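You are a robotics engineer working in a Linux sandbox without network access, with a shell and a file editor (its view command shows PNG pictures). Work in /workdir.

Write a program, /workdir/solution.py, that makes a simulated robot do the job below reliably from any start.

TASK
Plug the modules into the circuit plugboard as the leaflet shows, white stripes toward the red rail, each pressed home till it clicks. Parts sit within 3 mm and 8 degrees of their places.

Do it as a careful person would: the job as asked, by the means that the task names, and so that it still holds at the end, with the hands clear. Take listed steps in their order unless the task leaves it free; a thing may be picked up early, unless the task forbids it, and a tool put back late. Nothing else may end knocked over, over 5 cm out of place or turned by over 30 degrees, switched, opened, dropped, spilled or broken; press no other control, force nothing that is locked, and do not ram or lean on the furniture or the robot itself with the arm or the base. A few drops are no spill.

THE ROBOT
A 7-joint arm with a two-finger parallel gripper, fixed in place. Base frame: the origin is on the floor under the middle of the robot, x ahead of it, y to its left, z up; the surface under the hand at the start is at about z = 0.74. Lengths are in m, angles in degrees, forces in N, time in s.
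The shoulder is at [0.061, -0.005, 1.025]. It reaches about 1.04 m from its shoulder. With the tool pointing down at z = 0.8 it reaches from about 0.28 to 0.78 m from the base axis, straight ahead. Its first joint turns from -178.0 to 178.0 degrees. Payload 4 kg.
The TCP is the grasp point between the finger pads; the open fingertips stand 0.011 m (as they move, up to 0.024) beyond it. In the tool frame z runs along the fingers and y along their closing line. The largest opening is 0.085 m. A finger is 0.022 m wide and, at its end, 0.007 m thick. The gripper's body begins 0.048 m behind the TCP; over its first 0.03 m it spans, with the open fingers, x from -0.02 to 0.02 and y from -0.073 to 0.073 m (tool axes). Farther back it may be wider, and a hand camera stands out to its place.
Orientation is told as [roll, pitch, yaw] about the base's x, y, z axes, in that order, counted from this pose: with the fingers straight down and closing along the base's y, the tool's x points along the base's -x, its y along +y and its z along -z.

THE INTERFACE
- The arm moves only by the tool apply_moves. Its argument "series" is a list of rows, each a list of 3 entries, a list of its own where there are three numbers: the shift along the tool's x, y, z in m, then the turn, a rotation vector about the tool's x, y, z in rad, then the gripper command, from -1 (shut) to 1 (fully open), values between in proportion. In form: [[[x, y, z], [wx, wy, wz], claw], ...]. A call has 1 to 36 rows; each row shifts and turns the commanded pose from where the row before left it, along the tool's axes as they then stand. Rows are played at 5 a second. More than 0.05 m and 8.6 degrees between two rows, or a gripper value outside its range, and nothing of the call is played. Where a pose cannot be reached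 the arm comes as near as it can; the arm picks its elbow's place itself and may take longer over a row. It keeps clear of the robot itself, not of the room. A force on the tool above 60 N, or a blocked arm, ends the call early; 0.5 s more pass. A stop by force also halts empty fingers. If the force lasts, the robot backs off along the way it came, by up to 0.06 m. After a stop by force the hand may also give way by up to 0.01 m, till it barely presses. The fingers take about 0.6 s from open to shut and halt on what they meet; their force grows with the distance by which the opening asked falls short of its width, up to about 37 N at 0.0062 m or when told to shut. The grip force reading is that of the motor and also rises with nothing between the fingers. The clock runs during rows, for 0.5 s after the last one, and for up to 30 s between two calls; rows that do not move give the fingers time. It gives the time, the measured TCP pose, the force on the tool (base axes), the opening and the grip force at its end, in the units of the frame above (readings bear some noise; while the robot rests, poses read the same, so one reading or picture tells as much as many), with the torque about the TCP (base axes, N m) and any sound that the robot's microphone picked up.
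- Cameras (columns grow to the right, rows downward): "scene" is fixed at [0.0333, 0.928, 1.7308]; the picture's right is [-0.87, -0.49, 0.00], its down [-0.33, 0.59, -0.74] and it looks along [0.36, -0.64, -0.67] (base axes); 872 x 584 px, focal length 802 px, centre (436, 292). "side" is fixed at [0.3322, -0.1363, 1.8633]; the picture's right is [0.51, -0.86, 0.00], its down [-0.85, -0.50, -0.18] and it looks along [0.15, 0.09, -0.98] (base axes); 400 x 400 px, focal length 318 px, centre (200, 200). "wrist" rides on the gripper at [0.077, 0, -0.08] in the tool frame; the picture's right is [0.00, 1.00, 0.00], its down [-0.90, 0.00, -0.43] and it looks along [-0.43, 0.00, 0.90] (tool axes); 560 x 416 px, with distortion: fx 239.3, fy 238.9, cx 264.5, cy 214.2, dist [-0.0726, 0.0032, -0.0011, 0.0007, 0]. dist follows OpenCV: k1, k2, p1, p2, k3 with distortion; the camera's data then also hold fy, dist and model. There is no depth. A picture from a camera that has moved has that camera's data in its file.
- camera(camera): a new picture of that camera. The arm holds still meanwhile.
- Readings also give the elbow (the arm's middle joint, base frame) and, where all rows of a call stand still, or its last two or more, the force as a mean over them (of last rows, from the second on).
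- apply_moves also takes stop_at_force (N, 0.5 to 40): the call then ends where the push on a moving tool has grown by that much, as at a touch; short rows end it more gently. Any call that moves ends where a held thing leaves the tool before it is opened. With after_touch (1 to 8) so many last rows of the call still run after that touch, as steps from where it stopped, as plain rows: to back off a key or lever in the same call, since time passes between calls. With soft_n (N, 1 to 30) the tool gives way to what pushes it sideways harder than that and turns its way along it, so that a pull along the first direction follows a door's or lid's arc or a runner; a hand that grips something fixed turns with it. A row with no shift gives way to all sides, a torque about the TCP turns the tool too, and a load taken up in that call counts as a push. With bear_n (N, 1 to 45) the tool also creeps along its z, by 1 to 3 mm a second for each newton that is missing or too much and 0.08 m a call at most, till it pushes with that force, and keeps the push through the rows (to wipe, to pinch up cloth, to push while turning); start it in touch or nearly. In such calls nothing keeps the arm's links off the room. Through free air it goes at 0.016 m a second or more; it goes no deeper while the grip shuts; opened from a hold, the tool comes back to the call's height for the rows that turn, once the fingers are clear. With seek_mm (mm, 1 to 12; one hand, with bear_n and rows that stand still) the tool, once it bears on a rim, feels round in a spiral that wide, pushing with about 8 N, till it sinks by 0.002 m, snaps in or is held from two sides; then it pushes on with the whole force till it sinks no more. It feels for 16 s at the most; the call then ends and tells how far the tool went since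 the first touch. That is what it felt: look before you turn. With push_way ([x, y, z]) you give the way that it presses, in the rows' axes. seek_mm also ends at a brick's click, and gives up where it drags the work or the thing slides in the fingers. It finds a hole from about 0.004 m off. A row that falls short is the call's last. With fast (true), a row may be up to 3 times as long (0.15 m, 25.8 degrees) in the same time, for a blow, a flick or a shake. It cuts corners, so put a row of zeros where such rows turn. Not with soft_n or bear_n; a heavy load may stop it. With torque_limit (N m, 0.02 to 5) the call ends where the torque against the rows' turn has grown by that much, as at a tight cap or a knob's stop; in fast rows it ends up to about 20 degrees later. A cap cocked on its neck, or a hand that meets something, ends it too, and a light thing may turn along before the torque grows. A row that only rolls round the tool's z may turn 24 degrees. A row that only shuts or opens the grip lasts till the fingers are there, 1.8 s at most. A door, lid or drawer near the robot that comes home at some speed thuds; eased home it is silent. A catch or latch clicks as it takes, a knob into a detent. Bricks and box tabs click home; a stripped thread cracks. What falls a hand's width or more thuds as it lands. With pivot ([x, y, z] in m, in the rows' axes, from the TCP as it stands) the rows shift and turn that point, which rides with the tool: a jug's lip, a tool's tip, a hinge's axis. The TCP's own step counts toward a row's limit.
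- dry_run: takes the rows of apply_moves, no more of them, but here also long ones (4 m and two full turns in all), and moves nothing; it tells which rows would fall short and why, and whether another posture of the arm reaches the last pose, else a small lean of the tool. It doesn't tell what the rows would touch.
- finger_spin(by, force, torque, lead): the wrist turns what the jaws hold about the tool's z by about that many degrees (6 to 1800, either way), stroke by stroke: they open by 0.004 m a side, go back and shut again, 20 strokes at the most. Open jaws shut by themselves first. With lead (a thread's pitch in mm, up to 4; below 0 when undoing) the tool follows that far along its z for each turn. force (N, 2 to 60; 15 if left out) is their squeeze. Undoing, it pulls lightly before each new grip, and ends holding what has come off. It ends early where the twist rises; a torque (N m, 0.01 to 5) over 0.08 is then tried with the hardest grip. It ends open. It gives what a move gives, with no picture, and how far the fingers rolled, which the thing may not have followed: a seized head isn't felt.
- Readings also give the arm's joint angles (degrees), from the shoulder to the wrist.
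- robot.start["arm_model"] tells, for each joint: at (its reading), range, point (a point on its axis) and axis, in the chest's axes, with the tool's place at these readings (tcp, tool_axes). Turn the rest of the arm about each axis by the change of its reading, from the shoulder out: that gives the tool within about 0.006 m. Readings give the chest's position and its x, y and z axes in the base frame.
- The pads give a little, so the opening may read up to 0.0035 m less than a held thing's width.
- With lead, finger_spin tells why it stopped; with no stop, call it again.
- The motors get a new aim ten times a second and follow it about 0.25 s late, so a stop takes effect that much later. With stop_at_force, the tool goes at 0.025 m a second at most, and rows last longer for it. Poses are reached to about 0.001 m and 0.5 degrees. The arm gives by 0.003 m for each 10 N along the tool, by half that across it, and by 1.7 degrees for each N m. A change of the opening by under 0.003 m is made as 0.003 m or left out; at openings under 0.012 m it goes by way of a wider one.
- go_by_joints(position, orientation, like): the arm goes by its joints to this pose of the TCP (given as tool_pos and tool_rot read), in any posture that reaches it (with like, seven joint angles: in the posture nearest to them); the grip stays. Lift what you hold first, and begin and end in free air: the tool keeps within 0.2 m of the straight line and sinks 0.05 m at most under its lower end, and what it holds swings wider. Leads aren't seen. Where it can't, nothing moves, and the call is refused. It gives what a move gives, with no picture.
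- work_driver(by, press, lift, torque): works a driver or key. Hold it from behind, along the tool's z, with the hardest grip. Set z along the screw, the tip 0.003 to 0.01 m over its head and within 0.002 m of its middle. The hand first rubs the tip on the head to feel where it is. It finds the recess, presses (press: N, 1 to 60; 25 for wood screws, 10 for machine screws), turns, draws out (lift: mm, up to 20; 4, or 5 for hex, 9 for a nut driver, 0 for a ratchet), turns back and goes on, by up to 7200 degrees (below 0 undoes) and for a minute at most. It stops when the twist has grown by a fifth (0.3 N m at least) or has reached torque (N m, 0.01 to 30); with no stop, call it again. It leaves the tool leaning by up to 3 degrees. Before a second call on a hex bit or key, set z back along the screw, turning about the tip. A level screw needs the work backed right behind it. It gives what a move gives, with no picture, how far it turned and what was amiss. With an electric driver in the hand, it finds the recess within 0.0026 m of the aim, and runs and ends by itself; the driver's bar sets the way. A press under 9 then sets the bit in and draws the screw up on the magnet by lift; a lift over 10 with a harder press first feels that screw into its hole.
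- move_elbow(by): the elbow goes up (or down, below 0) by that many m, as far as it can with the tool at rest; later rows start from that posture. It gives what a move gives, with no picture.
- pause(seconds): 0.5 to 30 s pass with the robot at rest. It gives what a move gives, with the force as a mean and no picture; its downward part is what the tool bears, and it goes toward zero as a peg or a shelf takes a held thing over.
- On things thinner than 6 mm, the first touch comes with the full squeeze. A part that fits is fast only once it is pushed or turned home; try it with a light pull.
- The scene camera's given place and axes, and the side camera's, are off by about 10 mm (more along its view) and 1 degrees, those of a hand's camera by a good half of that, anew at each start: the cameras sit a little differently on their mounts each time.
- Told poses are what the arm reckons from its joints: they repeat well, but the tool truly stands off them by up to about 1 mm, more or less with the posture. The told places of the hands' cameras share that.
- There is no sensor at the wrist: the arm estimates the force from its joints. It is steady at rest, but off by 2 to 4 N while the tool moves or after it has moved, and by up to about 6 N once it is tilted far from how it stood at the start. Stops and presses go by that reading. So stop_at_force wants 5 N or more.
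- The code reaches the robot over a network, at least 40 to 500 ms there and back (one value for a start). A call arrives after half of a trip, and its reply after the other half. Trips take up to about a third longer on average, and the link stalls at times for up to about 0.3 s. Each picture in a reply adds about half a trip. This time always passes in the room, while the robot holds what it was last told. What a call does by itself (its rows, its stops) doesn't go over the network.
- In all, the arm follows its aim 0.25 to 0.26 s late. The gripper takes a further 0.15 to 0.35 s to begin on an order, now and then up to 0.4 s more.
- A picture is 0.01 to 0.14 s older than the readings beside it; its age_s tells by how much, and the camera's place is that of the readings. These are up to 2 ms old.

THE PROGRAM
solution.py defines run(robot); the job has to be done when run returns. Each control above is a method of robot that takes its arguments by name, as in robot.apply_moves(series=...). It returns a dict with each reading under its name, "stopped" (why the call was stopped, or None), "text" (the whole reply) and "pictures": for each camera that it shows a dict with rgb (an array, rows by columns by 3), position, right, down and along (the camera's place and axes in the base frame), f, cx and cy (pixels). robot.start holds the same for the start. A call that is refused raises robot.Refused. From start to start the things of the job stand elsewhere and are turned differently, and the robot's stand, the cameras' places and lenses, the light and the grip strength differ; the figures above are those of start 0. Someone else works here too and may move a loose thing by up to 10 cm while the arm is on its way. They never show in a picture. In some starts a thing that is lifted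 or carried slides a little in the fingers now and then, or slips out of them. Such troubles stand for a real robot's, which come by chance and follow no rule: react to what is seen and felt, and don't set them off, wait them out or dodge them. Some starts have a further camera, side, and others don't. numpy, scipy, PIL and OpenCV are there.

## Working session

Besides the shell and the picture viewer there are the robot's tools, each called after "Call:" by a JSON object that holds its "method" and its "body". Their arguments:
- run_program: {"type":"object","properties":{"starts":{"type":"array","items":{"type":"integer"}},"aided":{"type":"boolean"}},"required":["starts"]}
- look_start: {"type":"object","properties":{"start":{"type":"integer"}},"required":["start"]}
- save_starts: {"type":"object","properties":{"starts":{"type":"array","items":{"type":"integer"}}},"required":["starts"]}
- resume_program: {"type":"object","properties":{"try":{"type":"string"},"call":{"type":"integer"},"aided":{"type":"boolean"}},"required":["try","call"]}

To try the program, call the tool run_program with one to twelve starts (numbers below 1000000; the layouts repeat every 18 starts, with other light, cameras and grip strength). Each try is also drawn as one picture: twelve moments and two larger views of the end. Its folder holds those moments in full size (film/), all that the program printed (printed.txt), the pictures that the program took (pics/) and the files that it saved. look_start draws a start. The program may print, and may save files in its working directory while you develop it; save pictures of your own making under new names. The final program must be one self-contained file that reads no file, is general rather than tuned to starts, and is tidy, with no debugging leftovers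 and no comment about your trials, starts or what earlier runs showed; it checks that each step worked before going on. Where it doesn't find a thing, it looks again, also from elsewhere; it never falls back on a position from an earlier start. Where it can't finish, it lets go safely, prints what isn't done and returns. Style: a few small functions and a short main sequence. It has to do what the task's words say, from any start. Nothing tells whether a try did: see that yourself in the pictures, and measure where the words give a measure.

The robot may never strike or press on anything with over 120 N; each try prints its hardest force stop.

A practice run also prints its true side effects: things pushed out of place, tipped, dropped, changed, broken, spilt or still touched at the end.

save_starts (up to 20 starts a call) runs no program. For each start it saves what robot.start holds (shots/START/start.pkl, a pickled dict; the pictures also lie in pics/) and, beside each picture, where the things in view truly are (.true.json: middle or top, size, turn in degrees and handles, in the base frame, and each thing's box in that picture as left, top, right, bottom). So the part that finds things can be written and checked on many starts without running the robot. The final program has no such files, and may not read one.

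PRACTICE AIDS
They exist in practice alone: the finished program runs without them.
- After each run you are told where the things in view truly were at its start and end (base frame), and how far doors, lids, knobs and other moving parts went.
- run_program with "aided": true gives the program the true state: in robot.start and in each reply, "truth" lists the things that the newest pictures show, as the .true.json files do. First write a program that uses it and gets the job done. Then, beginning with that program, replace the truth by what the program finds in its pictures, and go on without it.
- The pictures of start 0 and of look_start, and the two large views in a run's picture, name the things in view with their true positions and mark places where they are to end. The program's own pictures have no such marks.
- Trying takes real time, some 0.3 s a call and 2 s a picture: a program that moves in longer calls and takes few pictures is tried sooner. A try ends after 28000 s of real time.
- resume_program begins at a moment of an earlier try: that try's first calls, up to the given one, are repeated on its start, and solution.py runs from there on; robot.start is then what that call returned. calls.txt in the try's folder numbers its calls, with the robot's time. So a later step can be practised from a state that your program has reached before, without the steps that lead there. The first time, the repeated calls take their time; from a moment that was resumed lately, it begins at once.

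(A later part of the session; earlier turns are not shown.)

Call:
{"method": "run_program", "body": {"starts": [720008,720003,720009,720010,720011,720012,720013,720014,720015,720016,720017]}}

```text
start 720008: the program ran to its end; ended at 1470 s after 789 calls; force stops 2, the hardest at 60 N; side effects: none; picture: runs/042_start720008/film.png
truly, at the start (base frame, m): circuit plugboard middle [0.647, 0.023, 0.755], turned -87.0 degrees; fuse module middle [0.604, 0.274, 0.766], turned -89.0 degrees; link module middle [0.614, -0.412, 0.757], turned 91.0 degrees; link module middle [0.598, -0.185, 0.76], turned -90.0 degrees; blue resistor module middle [0.533, 0.339, 0.766], turned -89.0 degrees; red lamp module middle [0.674, 0.275, 0.769], turned -89.0 degrees; diode module middle [0.532, 0.404, 0.766], turned -89.0 degrees; beige resistor module middle [0.481, -0.462, 0.759], turned 168.0 degrees; yellow lamp module middle [0.534, 0.274, 0.769], turned -89.0 degrees; link module middle [0.595, -0.235, 0.765], turned -90.0 degrees; beige resistor module middle [0.595, 0.475, 0.76], turned 91.0 degrees; green lamp module middle [0.782, -0.226, 0.756], turned 0.0 degrees; diode module middle [0.525, -0.365, 0.766], turned -90.0 degrees; blue resistor module middle [0.413, -0.371, 0.751], turned -177.0 degrees; orange lamp module middle [0.603, 0.339, 0.769], turned -89.0 degrees; right module tray middle [0.615, -0.3, 0.75], turned -90.0 degrees
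truly, at the end (base frame, m): circuit plugboard middle [0.643, 0.022, 0.755], turned -88.0 degrees; fuse module middle [0.697, 0.14, 0.775], turned -88.0 degrees; link module middle [0.699, 0.082, 0.774], turned -88.0 degrees; link module middle [0.704, -0.034, 0.774], turned -88.0 degrees; blue resistor module middle [0.641, 0.08, 0.775], turned 92.0 degrees; red lamp module middle [0.583, 0.077, 0.778], turned -88.0 degrees; diode module middle [0.701, 0.024, 0.775], turned -88.0 degrees; beige resistor module middle [0.646, -0.036, 0.775], turned -88.0 degrees; yellow lamp module middle [0.585, 0.02, 0.778], turned -88.0 degrees; link module middle [0.639, 0.138, 0.774], turned -88.0 degrees; beige resistor module middle [0.644, 0.022, 0.775], turned -88.0 degrees; green lamp module middle [0.588, -0.038, 0.779], turned -88.0 degrees; diode module middle [0.706, -0.092, 0.775], turned -88.0 degrees; blue resistor module middle [0.648, -0.094, 0.775], turned -88.0 degrees; orange lamp module middle [0.59, -0.096, 0.778], turned -88.0 degrees; left module tray middle [0.623, 0.34, 0.75], turned -89.0 degrees
truly, parts that move: sandwich press switch turns from -7 (shut) to 7 (open) degrees: -7 at the start, -7 to -7 on the way, -7 at the end
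Step 7: the move ended early: stopped in row 10: the held thing left the tool.
Step 11: the link isn't under the fingers.
All modules are plugged in and sit home.

start 720003: the program ran to its end; ended at 897 s after 606 calls; force stops 0; side effects: none; picture: runs/042_start720003/film.png
truly, at the start (base frame, m): circuit plugboard middle [0.678, 0.011, 0.755], turned -95.0 degrees; fuse module middle [0.652, 0.26, 0.766], turned -91.0 degrees; link module middle [0.645, -0.3, 0.765], turned -90.0 degrees; link module middle [0.715, -0.235, 0.765], turned -90.0 degrees; blue resistor module middle [0.582, 0.325, 0.766], turned -91.0 degrees; red lamp module middle [0.722, 0.259, 0.769], turned -91.0 degrees; diode module middle [0.551, 0.448, 0.762], turned 89.0 degrees; beige resistor module middle [0.457, -0.17, 0.751], turned 65.0 degrees; yellow lamp module middle [0.582, 0.26, 0.769], turned -91.0 degrees; link module middle [0.843, -0.254, 0.758], turned 180.0 degrees; beige resistor module middle [0.698, 0.491, 0.758], turned -111.0 degrees; green lamp module middle [0.658, -0.419, 0.761], turned 90.0 degrees; diode module middle [0.575, -0.365, 0.766], turned -90.0 degrees; blue resistor module middle [0.575, -0.3, 0.766], turned -90.0 degrees; orange lamp module middle [0.652, 0.325, 0.769], turned -91.0 degrees
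truly, at the end (base frame, m): circuit plugboard middle [0.676, 0.008, 0.755], turned -94.0 degrees; fuse module middle [0.742, 0.12, 0.775], turned -94.0 degrees; link module middle [0.738, 0.062, 0.774], turned -94.0 degrees; link module middle [0.684, 0.124, 0.774], turned -94.0 degrees; blue resistor module middle [0.668, -0.108, 0.775], turned -94.0 degrees; red lamp module middle [0.622, 0.07, 0.778], turned -94.0 degrees; diode module middle [0.726, -0.112, 0.775], turned -94.0 degrees; beige resistor module middle [0.676, 0.008, 0.775], turned -94.0 degrees; yellow lamp module middle [0.618, 0.012, 0.778], turned -94.0 degrees; link module middle [0.73, -0.054, 0.775], turned -94.0 degrees; beige resistor module middle [0.672, -0.05, 0.775], turned -94.0 degrees; green lamp module middle [0.614, -0.046, 0.778], turned -94.0 degrees; diode module middle [0.734, 0.004, 0.775], turned -94.0 degrees; blue resistor module middle [0.68, 0.066, 0.775], turned 86.0 degrees; orange lamp module middle [0.61, -0.104, 0.778], turned -94.0 degrees; left module tray middle [0.672, 0.325, 0.75], turned -91.0 degrees
All modules are plugged in and sit home.

start 720009: the program ran to its end; ended at 998 s after 606 calls; force stops 1, the hardest at 60 N; side effects: none; picture: runs/042_start720009/film.png
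truly, at the start (base frame, m): circuit plugboard middle [0.611, -0.035, 0.755], turned -93.0 degrees; fuse module middle [0.762, 0.215, 0.764], turned 169.0 degrees; link module middle [0.582, -0.495, 0.752], turned 110.0 degrees; link module middle [0.665, -0.285, 0.765], turned -90.0 degrees; blue resistor module middle [0.402, 0.398, 0.751], turned -12.0 degrees; red lamp module middle [0.67, 0.221, 0.769], turned -91.0 degrees; diode module middle [0.518, 0.412, 0.762], turned -85.0 degrees; beige resistor module middle [0.419, -0.221, 0.751], turned 87.0 degrees; yellow lamp module middle [0.53, 0.223, 0.769], turned -91.0 degrees; link module middle [0.777, -0.303, 0.759], turned 0.0 degrees; beige resistor module middle [0.72, 0.485, 0.758], turned -19.0 degrees; green lamp module middle [0.595, -0.415, 0.769], turned 90.0 degrees; diode module middle [0.525, -0.415, 0.766], turned -90.0 degrees; blue resistor module middle [0.525, -0.35, 0.766], turned -90.0 degrees; orange lamp module middle [0.571, 0.172, 0.759], turned -91.0 degrees; right module tray middle [0.615, -0.35, 0.75], turned -90.0 degrees
truly, at the end (base frame, m): circuit plugboard middle [0.61, -0.036, 0.755], turned -94.0 degrees; fuse module middle [0.676, 0.077, 0.775], turned 86.0 degrees; link module middle [0.672, 0.019, 0.774], turned 86.0 degrees; link module middle [0.618, 0.08, 0.774], turned -94.0 degrees; blue resistor module middle [0.603, -0.151, 0.775], turned -94.0 degrees; red lamp module middle [0.556, 0.026, 0.778], turned -94.0 degrees; diode module middle [0.662, -0.155, 0.775], turned -94.0 degrees; beige resistor module middle [0.611, -0.036, 0.775], turned -94.0 degrees; yellow lamp module middle [0.553, -0.032, 0.778], turned -94.0 degrees; link module middle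 [0.665, -0.097, 0.774], turned -94.0 degrees; beige resistor module middle [0.607, -0.093, 0.775], turned 86.0 degrees; green lamp module middle [0.549, -0.09, 0.778], turned -94.0 degrees; diode module middle [0.669, -0.039, 0.775], turned -94.0 degrees; blue resistor module middle [0.614, 0.022, 0.775], turned -94.0 degrees; orange lamp module middle [0.546, -0.148, 0.778], turned -94.0 degrees; left module tray middle [0.621, 0.286, 0.75], turned -91.0 degrees
All modules are plugged in and sit home.

start 720010: the program ran to its end; ended at 910 s after 620 calls; force stops 0; side effects: none; picture: runs/042_start720010/film.png
truly, at the start (base frame, m): circuit plugboard middle [0.599, 0.077, 0.755], turned -89.0 degrees; fuse module middle [0.597, 0.508, 0.764], turned 74.0 degrees; link module middle [0.584, -0.135, 0.76], turned 90.0 degrees; link module middle [0.665, -0.185, 0.765], turned -90.0 degrees; blue resistor module middle [0.534, 0.394, 0.766], turned -90.0 degrees; red lamp module middle [0.543, 0.25, 0.756], turned -87.0 degrees; diode module middle [0.534, 0.459, 0.766], turned -90.0 degrees; beige resistor module middle [0.496, -0.108, 0.752], turned 71.0 degrees; yellow lamp module middle [0.534, 0.329, 0.769], turned -90.0 degrees; link module middle [0.566, -0.365, 0.76], turned 90.0 degrees; beige resistor module middle [0.666, 0.511, 0.76], turned -90.0 degrees; green lamp module middle [0.625, -0.368, 0.76], turned -90.0 degrees; diode module middle [0.525, -0.315, 0.766], turned -90.0 degrees; blue resistor module middle [0.525, -0.25, 0.766], turned -90.0 degrees; orange lamp module middle [0.604, 0.394, 0.769], turned -90.0 degrees
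truly, at the end (base frame, m): circuit plugboard middle [0.599, 0.076, 0.755], turned -89.0 degrees; fuse module middle [0.655, 0.192, 0.775], turned -89.0 degrees; link module middle [0.656, 0.134, 0.774], turned 91.0 degrees; link module middle [0.598, 0.192, 0.774], turned -89.0 degrees; blue resistor module middle [0.601, -0.04, 0.775], turned 91.0 degrees; red lamp module middle [0.54, 0.133, 0.778], turned -89.0 degrees; diode module middle [0.659, -0.04, 0.775], turned -89.0 degrees; beige resistor module middle [0.6, 0.018, 0.775], turned -89.0 degrees; yellow lamp module middle [0.541, 0.075, 0.778], turned -89.0 degrees; link module middle [0.658, 0.018, 0.774], turned -89.0 degrees; beige resistor module middle [0.599, 0.076, 0.775], turned -89.0 degrees; green lamp module middle [0.542, 0.017, 0.779], turned -89.0 degrees; diode module middle [0.657, 0.076, 0.775], turned -89.0 degrees; blue resistor module middle [0.598, 0.134, 0.775], turned 91.0 degrees; orange lamp module middle [0.543, -0.041, 0.778], turned -89.0 degrees; left module tray middle [0.624, 0.394, 0.75], turned -90.0 degrees
All modules are plugged in and sit home.

start 720011: the program ran to its end; ended at 1157 s after 754 calls; force stops 0; side effects: none; picture: runs/042_start720011/film.png
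truly, at the start (base frame, m): circuit plugboard middle [0.609, 0.105, 0.755], turned -179.0 degrees; fuse module middle [0.595, 0.325, 0.766], turned -90.0 degrees; link module middle [0.595, -0.25, 0.765], turned -90.0 degrees; link module middle [0.665, -0.185, 0.765], turned -90.0 degrees; blue resistor module middle [0.491, 0.499, 0.764], turned 106.0 degrees; red lamp module middle [0.755, 0.36, 0.768], turned 67.0 degrees; diode module middle [0.525, 0.455, 0.766], turned -90.0 degrees; beige resistor module middle [0.494, -0.126, 0.762], turned -91.0 degrees; yellow lamp module middle [0.525, 0.325, 0.769], turned -90.0 degrees; link module middle [0.612, -0.367, 0.76], turned -90.0 degrees; beige resistor module middle [0.645, 0.527, 0.76], turned 90.0 degrees; green lamp module middle [0.581, -0.095, 0.751], turned -63.0 degrees; diode module middle [0.525, -0.315, 0.766], turned -90.0 degrees; blue resistor module middle [0.525, -0.25, 0.766], turned -90.0 degrees; orange lamp module middle [0.595, 0.39, 0.769], turned -90.0 degrees; right module tray middle [0.615, -0.25, 0.75], turned -90.0 degrees
truly, at the end (base frame, m): circuit plugboard middle [0.609, 0.105, 0.755], turned -179.0 degrees; fuse module middle [0.726, 0.049, 0.775], turned -179.0 degrees; link module middle [0.668, 0.048, 0.774], turned -179.0 degrees; link module middle [0.725, 0.107, 0.774], turned -179.0 degrees; blue resistor module middle [0.493, 0.102, 0.775], turned -179.0 degrees; red lamp module middle [0.666, 0.164, 0.778], turned -179.0 degrees; diode module middle [0.61, 0.047, 0.775], turned -179.0 degrees; beige resistor module middle [0.609, 0.105, 0.775], turned -179.0 degrees; yellow lamp module middle [0.608, 0.163, 0.778], turned -179.0 degrees; link module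 middle [0.552, 0.045, 0.774], turned -179.0 degrees; beige resistor module middle [0.551, 0.103, 0.775], turned 1.0 degrees; green lamp module middle [0.55, 0.161, 0.778], turned -179.0 degrees; diode module middle [0.494, 0.044, 0.775], turned -179.0 degrees; blue resistor module middle [0.667, 0.106, 0.775], turned 1.0 degrees; orange lamp module middle [0.492, 0.16, 0.778], turned -179.0 degrees; right module tray middle [0.615, -0.25, 0.75], turned -90.0 degrees
Step 10: the move ended early: stopped in row 8: the held thing left the tool.
Step 10: the move ended early: stopped in row 21: the held thing left the tool.
All modules are plugged in and sit home.

start 720012: the program ran to its end; ended at 1246 s after 647 calls; force stops 0; side effects: none; picture: runs/042_start720012/film.png
truly, at the start (base frame, m): circuit plugboard middle [0.596, 0.186, 0.755], turned -176.0 degrees; fuse module middle [0.595, 0.425, 0.766], turned -90.0 degrees; link module middle [0.743, -0.04, 0.757], turned 84.0 degrees; link module middle [0.56, -0.032, 0.756], turned 93.0 degrees; blue resistor module middle [0.433, 0.597, 0.751], turned 158.0 degrees; red lamp module middle [0.665, 0.425, 0.769], turned -90.0 degrees; diode module middle [0.525, 0.555, 0.766], turned -90.0 degrees; beige resistor module middle [0.51, -0.268, 0.756], turned 120.0 degrees; yellow lamp module middle [0.504, 0.597, 0.767], turned -92.0 degrees; link module middle [0.595, -0.085, 0.765], turned -90.0 degrees; beige resistor module middle [0.61, 0.692, 0.758], turned 14.0 degrees; green lamp module middle [0.626, -0.33, 0.751], turned 90.0 degrees; diode module middle [0.525, -0.215, 0.766], turned -90.0 degrees; blue resistor module middle [0.525, -0.15, 0.766], turned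 -90.0 degrees; orange lamp module middle [0.582, 0.378, 0.767], turned 80.0 degrees; sandwich press switch middle [0.52, -0.559, 0.928], turned to -7.0 degrees (shut -7.0, open 7.0)
truly, at the end (base frame, m): circuit plugboard middle [0.595, 0.185, 0.755], turned -175.0 degrees; fuse module middle [0.715, 0.137, 0.775], turned 5.0 degrees; link module middle [0.657, 0.132, 0.774], turned 5.0 degrees; link module middle [0.542, 0.122, 0.775], turned 5.0 degrees; blue resistor module middle [0.479, 0.175, 0.775], turned -175.0 degrees; red lamp module middle [0.648, 0.248, 0.778], turned -175.0 degrees; diode module middle [0.484, 0.118, 0.775], turned -175.0 degrees; beige resistor module middle [0.595, 0.185, 0.775], turned 5.0 degrees; yellow lamp module middle [0.59, 0.243, 0.778], turned -175.0 degrees; link module middle [0.711, 0.195, 0.775], turned 5.0 degrees; beige resistor module middle [0.537, 0.181, 0.775], turned -175.0 degrees; green lamp module middle [0.532, 0.239, 0.778], turned -175.0 degrees; diode module middle [0.6, 0.127, 0.775], turned -175.0 degrees; blue resistor module middle [0.653, 0.19, 0.775], turned -175.0 degrees; orange lamp module middle [0.475, 0.234, 0.779], turned -175.0 degrees; right module tray middle [0.615, -0.15, 0.75], turned -90.0 degrees
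truly, parts that move: sandwich press switch turns from -7 (shut) to 7 (open) degrees: -7 at the start, -7 to -7 on the way, -7 at the end
All modules are plugged in and sit home.

start 720013: the program ran to its end; ended at 917 s after 617 calls; force stops 1, the hardest at 60 N; side effects: none; picture: runs/042_start720013/film.png
truly, at the start (base frame, m): circuit plugboard middle [0.676, 0.052, 0.755], turned -91.0 degrees; fuse module middle [0.609, 0.274, 0.756], turned -154.0 degrees; link module middle [0.836, -0.181, 0.759], turned -6.0 degrees; link module middle [0.653, -0.135, 0.759], turned 90.0 degrees; blue resistor module middle [0.575, 0.39, 0.766], turned -90.0 degrees; red lamp module middle [0.715, 0.325, 0.769], turned -90.0 degrees; diode module middle [0.575, 0.455, 0.766], turned -90.0 degrees; beige resistor module middle [0.505, -0.055, 0.758], turned -162.0 degrees; yellow lamp module middle [0.575, 0.325, 0.769], turned -90.0 degrees; link module middle [0.645, -0.185, 0.765], turned -90.0 degrees; beige resistor module middle [0.711, 0.567, 0.751], turned 23.0 degrees; green lamp module middle [0.672, -0.396, 0.752], turned -100.0 degrees; diode module middle [0.575, -0.315, 0.766], turned -90.0 degrees; blue resistor module middle [0.575, -0.25, 0.766], turned -90.0 degrees; orange lamp module middle [0.645, 0.39, 0.769], turned -90.0 degrees
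truly, at the end (base frame, m): circuit plugboard middle [0.676, 0.052, 0.755], turned -91.0 degrees; fuse module middle [0.735, 0.168, 0.775], turned -91.0 degrees; link module middle [0.733, -0.006, 0.774], turned -91.0 degrees; link module middle [0.735, 0.11, 0.774], turned 89.0 degrees; blue resistor module middle [0.677, 0.11, 0.775], turned 89.0 degrees; red lamp module middle [0.619, 0.111, 0.778], turned -91.0 degrees; diode module middle [0.733, -0.064, 0.775], turned -91.0 degrees; beige resistor module middle [0.675, -0.006, 0.775], turned -91.0 degrees; yellow lamp module middle [0.618, 0.053, 0.778], turned -91.0 degrees; link module middle [0.677, 0.168, 0.774], turned -91.0 degrees; beige resistor module middle [0.676, 0.052, 0.775], turned -91.0 degrees; green lamp module middle [0.617, -0.005, 0.778], turned -91.0 degrees; diode module middle [0.734, 0.052, 0.775], turned -91.0 degrees; blue resistor module middle [0.675, -0.064, 0.775], turned -91.0 degrees; orange lamp module middle [0.617, -0.063, 0.778], turned -91.0 degrees
All modules are plugged in and sit home.

start 720014: the program ran to its end; ended at 1211 s after 674 calls; force stops 0; side effects: none; picture: runs/042_start720014/film.png
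truly, at the start (base frame, m): circuit plugboard middle [0.606, -0.006, 0.755], turned -10.0 degrees; fuse module middle [0.595, 0.275, 0.766], turned -90.0 degrees; link module middle [0.577, -0.19, 0.764], turned 18.0 degrees; link module middle [0.665, -0.235, 0.765], turned -90.0 degrees; blue resistor module middle [0.525, 0.34, 0.766], turned -90.0 degrees; red lamp module middle [0.571, 0.226, 0.768], turned 170.0 degrees; diode module middle [0.408, 0.44, 0.751], turned 81.0 degrees; beige resistor module middle [0.396, -0.368, 0.751], turned -114.0 degrees; yellow lamp module middle [0.525, 0.275, 0.769], turned -90.0 degrees; link module middle [0.595, -0.235, 0.765], turned -90.0 degrees; beige resistor module middle [0.684, 0.525, 0.758], turned -43.0 degrees; green lamp module middle [0.675, -0.45, 0.752], turned -123.0 degrees; diode module middle [0.525, -0.365, 0.766], turned -90.0 degrees; blue resistor module middle [0.525, -0.3, 0.766], turned -90.0 degrees; orange lamp module middle [0.595, 0.34, 0.769], turned -90.0 degrees; left module tray middle [0.615, 0.34, 0.75], turned -90.0 degrees
truly, at the end (base frame, m): circuit plugboard middle [0.605, -0.006, 0.755], turned -10.0 degrees; fuse module middle [0.5, 0.07, 0.775], turned -10.0 degrees; link module middle [0.557, 0.06, 0.774], turned 170.0 degrees; link module middle [0.49, 0.012, 0.774], turned 170.0 degrees; blue resistor module middle [0.719, -0.025, 0.775], turned -10.0 degrees; red lamp module middle [0.538, -0.054, 0.778], turned -10.0 degrees; diode module middle [0.729, 0.032, 0.775], turned -9.0 degrees; beige resistor module middle [0.605, -0.007, 0.775], turned 170.0 degrees; yellow lamp module middle [0.595, -0.063, 0.778], turned -10.0 degrees; link module middle [0.672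, 0.042, 0.774], turned -10.0 degrees; beige resistor module middle [0.662, -0.015, 0.776], turned -10.0 degrees; green lamp module middle [0.653, -0.073, 0.778], turned -10.0 degrees; diode module middle [0.614, 0.051, 0.775], turned -10.0 degrees; blue resistor module middle [0.548, 0.004, 0.775], turned -10.0 degrees; orange lamp module middle [0.71, -0.083, 0.778], turned -10.0 degrees; right module tray middle [0.615, -0.3, 0.75], turned -90.0 degrees
Step 10: the beige resistor isn't under the fingers.
All modules are plugged in and sit home.

start 720015: the program ran to its end; ended at 1019 s after 664 calls; force stops 0; side effects: none; picture: runs/042_start720015/film.png
truly, at the start (base frame, m): circuit plugboard middle [0.66, 0.063, 0.755], turned -89.0 degrees; fuse module middle [0.595, 0.325, 0.766], turned -90.0 degrees; link module middle [0.595, -0.25, 0.765], turned -90.0 degrees; link module middle [0.665, -0.185, 0.765], turned -90.0 degrees; blue resistor module middle [0.525, 0.39, 0.766], turned -90.0 degrees; red lamp module middle [0.672, 0.5, 0.768], turned -164.0 degrees; diode module middle [0.385, 0.533, 0.758], turned 75.0 degrees; beige resistor module middle [0.45, -0.111, 0.751], turned 15.0 degrees; yellow lamp module middle [0.525, 0.325, 0.769], turned -90.0 degrees; link module middle [0.595, -0.185, 0.765], turned -90.0 degrees; beige resistor module middle [0.543, 0.567, 0.751], turned 147.0 degrees; green lamp module middle [0.571, -0.118, 0.762], turned -90.0 degrees; diode module middle [0.466, -0.345, 0.762], turned 179.0 degrees; blue resistor module middle [0.525, -0.25, 0.766], turned -90.0 degrees; orange lamp module middle [0.557, 0.253, 0.762], turned -104.0 degrees
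truly, at the end (base frame, m): circuit plugboard middle [0.659, 0.063, 0.755], turned -89.0 degrees; fuse module middle [0.716, 0.18, 0.775], turned 91.0 degrees; link module middle [0.658, 0.179, 0.774], turned -89.0 degrees; link module middle [0.717, 0.122, 0.774], turned -89.0 degrees; blue resistor module middle [0.659, 0.121, 0.775], turned 91.0 degrees; red lamp module middle [0.601, 0.12, 0.778], turned -89.0 degrees; diode module middle [0.719, -0.052, 0.775], turned -89.0 degrees; beige resistor module middle [0.66, 0.005, 0.775], turned -89.0 degrees; yellow lamp module middle [0.601, 0.062, 0.778], turned -89.0 degrees; link module middle [0.718, 0.006, 0.774], turned -89.0 degrees; beige resistor module middle [0.659, 0.063, 0.775], turned -89.0 degrees; green lamp module middle [0.602, 0.004, 0.778], turned -89.0 degrees; diode module middle [0.717, 0.064, 0.775], turned -89.0 degrees; blue resistor module middle [0.661, -0.053, 0.775], turned -89.0 degrees; orange lamp module middle [0.603, -0.054, 0.778], turned -89.0 degrees; left module tray middle [0.615, 0.39, 0.75], turned -90.0 degrees
truly, parts that move: black player clock key slides from 0 (shut) to 3 (open) mm: -0 at the start, -0 to -0 on the way, -0 at the end
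Step 3: the move ended early: stopped in row 1: the held thing left the tool.
All modules are plugged in and sit home.

start 720016: the program ran to its end; ended at 1200 s after 644 calls; force stops 0; side effects: none; picture: runs/042_start720016/film.png
truly, at the start (base frame, m): circuit plugboard middle [0.615, -0.011, 0.755], turned -90.0 degrees; fuse module middle [0.781, 0.183, 0.758], turned 174.0 degrees; link module middle [0.634, -0.468, 0.761], turned -90.0 degrees; link module middle [0.665, -0.285, 0.765], turned -90.0 degrees; blue resistor module middle [0.525, 0.29, 0.766], turned -90.0 degrees; red lamp module middle [0.665, 0.225, 0.769], turned -90.0 degrees; diode module middle [0.379, 0.405, 0.758], turned 76.0 degrees; beige resistor module middle [0.525, -0.285, 0.766], turned 90.0 degrees; yellow lamp module middle [0.525, 0.225, 0.769], turned -90.0 degrees; link module middle [0.595, -0.285, 0.765], turned -90.0 degrees; beige resistor module middle [0.685, 0.45, 0.751], turned 159.0 degrees; green lamp module middle [0.566, -0.236, 0.767], turned 82.0 degrees; diode module middle [0.525, -0.415, 0.766], turned -90.0 degrees; blue resistor module middle [0.525, -0.35, 0.766], turned -90.0 degrees; orange lamp module middle [0.606, 0.406, 0.759], turned 90.0 degrees; right module tray middle [0.615, -0.35, 0.75], turned -90.0 degrees
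truly, at the end (base frame, m): circuit plugboard middle [0.614, -0.01, 0.755], turned -90.0 degrees; fuse module middle [0.674, 0.105, 0.775], turned 90.0 degrees; link module middle [0.672, -0.069, 0.774], turned 90.0 degrees; link module middle [0.616, 0.106, 0.774], turned -90.0 degrees; blue resistor module middle [0.615, 0.048, 0.775], turned 90.0 degrees; red lamp module middle [0.557, 0.048, 0.778], turned -90.0 degrees; diode module middle [0.672, -0.127, 0.775], turned -90.0 degrees; beige resistor module middle [0.615, -0.01, 0.775], turned -90.0 degrees; yellow lamp module middle [0.557, -0.01, 0.778], turned -90.0 degrees; link module middle [0.673, 0.047, 0.774], turned -90.0 degrees; beige resistor module middle [0.614, -0.068, 0.775], turned -90.0 degrees; green lamp module middle [0.556, -0.068, 0.778], turned -90.0 degrees; diode module middle [0.673, -0.011, 0.775], turned -90.0 degrees; blue resistor module middle [0.614, -0.126, 0.775], turned 90.0 degrees; orange lamp module middle [0.556, -0.126, 0.778], turned -90.0 degrees; left module tray middle [0.615, 0.29, 0.75], turned -90.0 degrees
Step 10: the beige resistor isn't under the fingers.
All modules are plugged in and sit home.

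start 720017: the program ran to its end; ended at 1884 s after 948 calls; force stops 0; side effects: none; picture: runs/042_start720017/film.png
truly, at the start (base frame, m): circuit plugboard middle [0.691, 0.067, 0.755], turned -90.0 degrees; fuse module middle [0.683, 0.507, 0.76], turned 90.0 degrees; link module middle [0.805, -0.13, 0.762], turned -177.0 degrees; link module middle [0.715, -0.185, 0.765], turned -90.0 degrees; blue resistor module middle [0.575, 0.39, 0.766], turned -90.0 degrees; red lamp module middle [0.802, 0.28, 0.76], turned 180.0 degrees; diode module middle [0.474, 0.491, 0.751], turned 103.0 degrees; beige resistor module middle [0.524, -0.13, 0.762], turned 168.0 degrees; yellow lamp module middle [0.575, 0.325, 0.769], turned -90.0 degrees; link module middle [0.645, -0.185, 0.765], turned -90.0 degrees; beige resistor module middle [0.645, 0.564, 0.751], turned 59.0 degrees; green lamp module middle [0.636, -0.375, 0.762], turned -89.0 degrees; diode module middle [0.474, -0.327, 0.751], turned -174.0 degrees; blue resistor module middle [0.575, -0.25, 0.766], turned -90.0 degrees; orange lamp module middle [0.62, 0.275, 0.767], turned 110.0 degrees; right module tray middle [0.665, -0.25, 0.75], turned -90.0 degrees
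truly, at the end (base frame, m): circuit plugboard middle [0.689, 0.06, 0.755], turned -89.0 degrees; fuse module middle [0.746, 0.177, 0.775], turned 91.0 degrees; link module middle [0.748, 0.003, 0.775], turned -89.0 degrees; link module middle [0.747, 0.119, 0.774], turned -89.0 degrees; blue resistor module middle [0.691, -0.056, 0.775], turned 91.0 degrees; red lamp module middle [0.631, 0.118, 0.778], turned -89.0 degrees; diode module middle [0.747, 0.061, 0.775], turned -89.0 degrees; beige resistor module middle [0.69, 0.002, 0.775], turned 91.0 degrees; yellow lamp module middle [0.631, 0.06, 0.778], turned -89.0 degrees; link module middle [0.688, 0.176, 0.774], turned -89.0 degrees; beige resistor module middle [0.689, 0.06, 0.775], turned -89.0 degrees; green lamp module middle [0.632, 0.002, 0.778], turned -89.0 degrees; diode module middle [0.749, -0.055, 0.775], turned -89.0 degrees; blue resistor module middle [0.689, 0.118, 0.775], turned -89.0 degrees; orange lamp module middle [0.633, -0.056, 0.778], turned -89.0 degrees
Step 2: the fuse doesn't get home.
All modules are plugged in and sit home.
```

```bash
cd /workdir && ls && python3 summ.py runs/042_start720017 | head -80
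```

```text
__pycache__
build.py
cache
cal0.py
collect1.py
collect2.py
dev.py
devlog.py
ed.py
end033.txt
end034.txt
geo.py
judge.py
kin0.py
lib.py
lib_old.py
mem.log
mkresume.py
mont.py
mv.py
mv2.py
pics
probe.py
replay.py
runs
shots
solution.py
solution_dev_bak.py
solution_final_candidate.py
solution_final_candidate2.py
src
src_bak1
src_bak2
src_bak3
src_bak4
src_bak5
src_bak6
src_bak7
src_bak8
src_bak9
start0
summ.py
t0.txt
t1.py
t10.py
t11.py
t12.py
t13.py
t14.py
t15.py
t16.py
t17.py
t18.py
t19.py
t2.py
t20.py
t21.py
t22.py
t23.py
t24.py
t25.py
t26.py
t27.py
t28.py
t29.py
t3.py
t30.py
t31.out
t31.py
t32.py
t33.py
t34.py
t35.py
t36.py
t37.py
t38.py
t39.py
t4.py
t40.py
t41.py
t42.py
t43.py
t44.py
t45.py
t46.py
t47.py
t48.py
t49.py
t5.py
t50.py
t51.py
t52.py
t53.py
t54.py
t55.py
t56.py
t57.py
t58.py
t59.py
t6.py
t60.py
t61.py
t62.py
t63.py
t64.py
t7.py
t8.py
t9.py
v
## runs/042_start720017
  survey calls 0-45 pics 1-15 cpu 52.7 board [0.6909 0.0674 0.7697] -90.0 boxes 21 holes 9 modules 14/14
1.link c45 t56: m101 T22 >slot h snap m90
2.fuse c71 t128: m79 T40f6.1L17 >table90 m90 T38L29 >slotL60 h(4,0,16°) NOSNAP h h NOSNAP h m67 T38(ev11) >table90 m89 T38L29 >slotL60 h(5,-2,16°) NOSNAP h(-5,6,0°) h NOSNAP h m37 T38 >table90 m93 T38L29 >slotL60 h(1,2,16°) NOSNAP h h NOSNAP h m52 T38(ev29) >table90 m89 T38L30 >slotL60 h(3,-0,16°) NOSNAP h h NOSNAP h h NOSNAP h(-7,-6,25°) m62 T38(ev37) >table90
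    SETBACK in plug_in call 310 pic 66: the fuse doesn't get home []
  survey calls 311-341 pics 67-76 cpu 35.7 board [0.6908 0.0677 0.7697] -89.9 boxes 21 holes 10 modules 13/13
2.fuse c341 t776: m99 T38L30 >slotL60 h snap m63
3.red c367 t852: m101 T38L33 >slotL60 h snap m96
4.blue c393 t902: m101 T22 >slot h(-3,2,0°) snap m97
5.link c419 t943: m104 T22 >slot h snap m80
6.yellow c445 t986: m102 T22 >slot h snap m106
7.beige c471 t1028: m89 T38L20 >table122 m84 T38L30 >slotL60 h NOSNAP h m73(z5.2) PRESS+snap m81
8.diode c528 t1137: m103 T38 >table90 m99 T38L40 >slotL50 h(-1,1,6°) snap m100
9.green c572 t1221: m101 T38L30 >trayL60 h h m92 T22 >slot h NOSNAP h m104(z4.4) PRESS+snap m107
10.beige c634 t1353: m89 T38 >table90 m87 T38L30 >slotL60 h NOSNAP h m73(z5.6) PRESS+snap m92(n3)
11.link c694 t1466: m87 T40f5.1 >table90 m91 T38L51 >slotL40 h h NOSNAP h m96 T22 >slot h snap m87
12.orange c762 t1601: m104 T38 >slot h(-3,1,0°) snap m94
13.blue c788 t1647: m86 T22 >slot h snap m102
14.diode c814 t1696: m113 T38L29 >trayL60 h h m99 T22 >slot h snap m106
14.diode c861 t1786: m113
13.blue c867 t1792: m105
12.orange c873 t1799: m90
11.link c879 t1805: m97
10.beige c885 t1811: m92
9.green c891 t1818: m101
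8.diode c897 t1823: m104
7.beige c903 t1830: m84
6.yellow c909 t1837: m94
5.link c915 t1843: m68
4.blue c921 t1850: m103
3.red c927 t1857: m103
2.fuse c933 t1863: m73
1.link c939 t1870: m108
  end 948 calls 220 pics 1883.7 s, cpu 209
```

```bash
cd /workdir && python3 summ.py runs/042_start720014 | head -60; cat runs/042_start720017/printed.txt | head -40
```

```text
## runs/042_start720014
  survey calls 0-45 pics 1-15 cpu 66.6 board [ 0.6054 -0.0066  0.7704] -9.8 boxes 21 holes 6 modules 14/14
1.link c45 t57: m95 T22 >slot h snap m84
2.fuse c71 t128: m88 T22 >slot h snap m65
3.red c97 t170: m110 T22 >slot h(-2,2,4°) snap m109
4.blue c123 t219: m91 T22 >slot h snap m95
5.link c149 t267: m97 T22 >slot h(-0,2,6°) snap m86
6.yellow c175 t314: m90 T22 >slot h snap m103
7.beige c202 t367: m88 T38 >table90 m72 T38L30 >trayL60 h NOSNAP h m86 T22 >slot h snap m86(n3)
8.diode c270 t489: m106 T22 >slot h snap m95
9.green c296 t536: m98 T42f7.1L17 >table90L21 m93 T38L30 >trayL60 h h m102 T22 >slot h snap m106
10.beige c360 t658: m59 T22L44 >table90L50 m69 T22L41
    SETBACK in take call 387 pic 92: the beige resistor isn't under the fingers [-7]
  survey calls 388-418 pics 93-102 cpu 85.5 board [ 0.6041 -0.0073  0.7704] -9.6 boxes 21 holes 11 modules 5/5
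10.beige c418 t744: m64 T22L42(ev34) >slotL50 h snap m92
11.link c444 t826: m68 T22 >slot h snap m85
12.orange c470 t869: m82 T22 >slot h NOSNAP h m99(z11.3) PRESS+snap m94
13.blue c513 t968: m100 T22 >slot h snap m98
14.diode c540 t1022: m101 T38L30 >trayL60 h NOSNAP h m105 T22 >slot h snap m97
14.diode c587 t1112: m110
13.blue c593 t1118: m92
12.orange c599 t1126: m66
11.link c605 t1132: m60
10.beige c611 t1138: m79
9.green c617 t1146: m78
8.diode c623 t1152: m113
7.beige c629 t1158: m88
6.yellow c635 t1165: m104
5.link c641 t1173: m100
4.blue c647 t1179: m94
3.red c653 t1187: m105
2.fuse c659 t1194: m53
1.link c665 t1199: m86
  end 674 calls 168 pics 1211.1 s, cpu 245
Step 2: the fuse doesn't get home.
All modules are plugged in and sit home.
```

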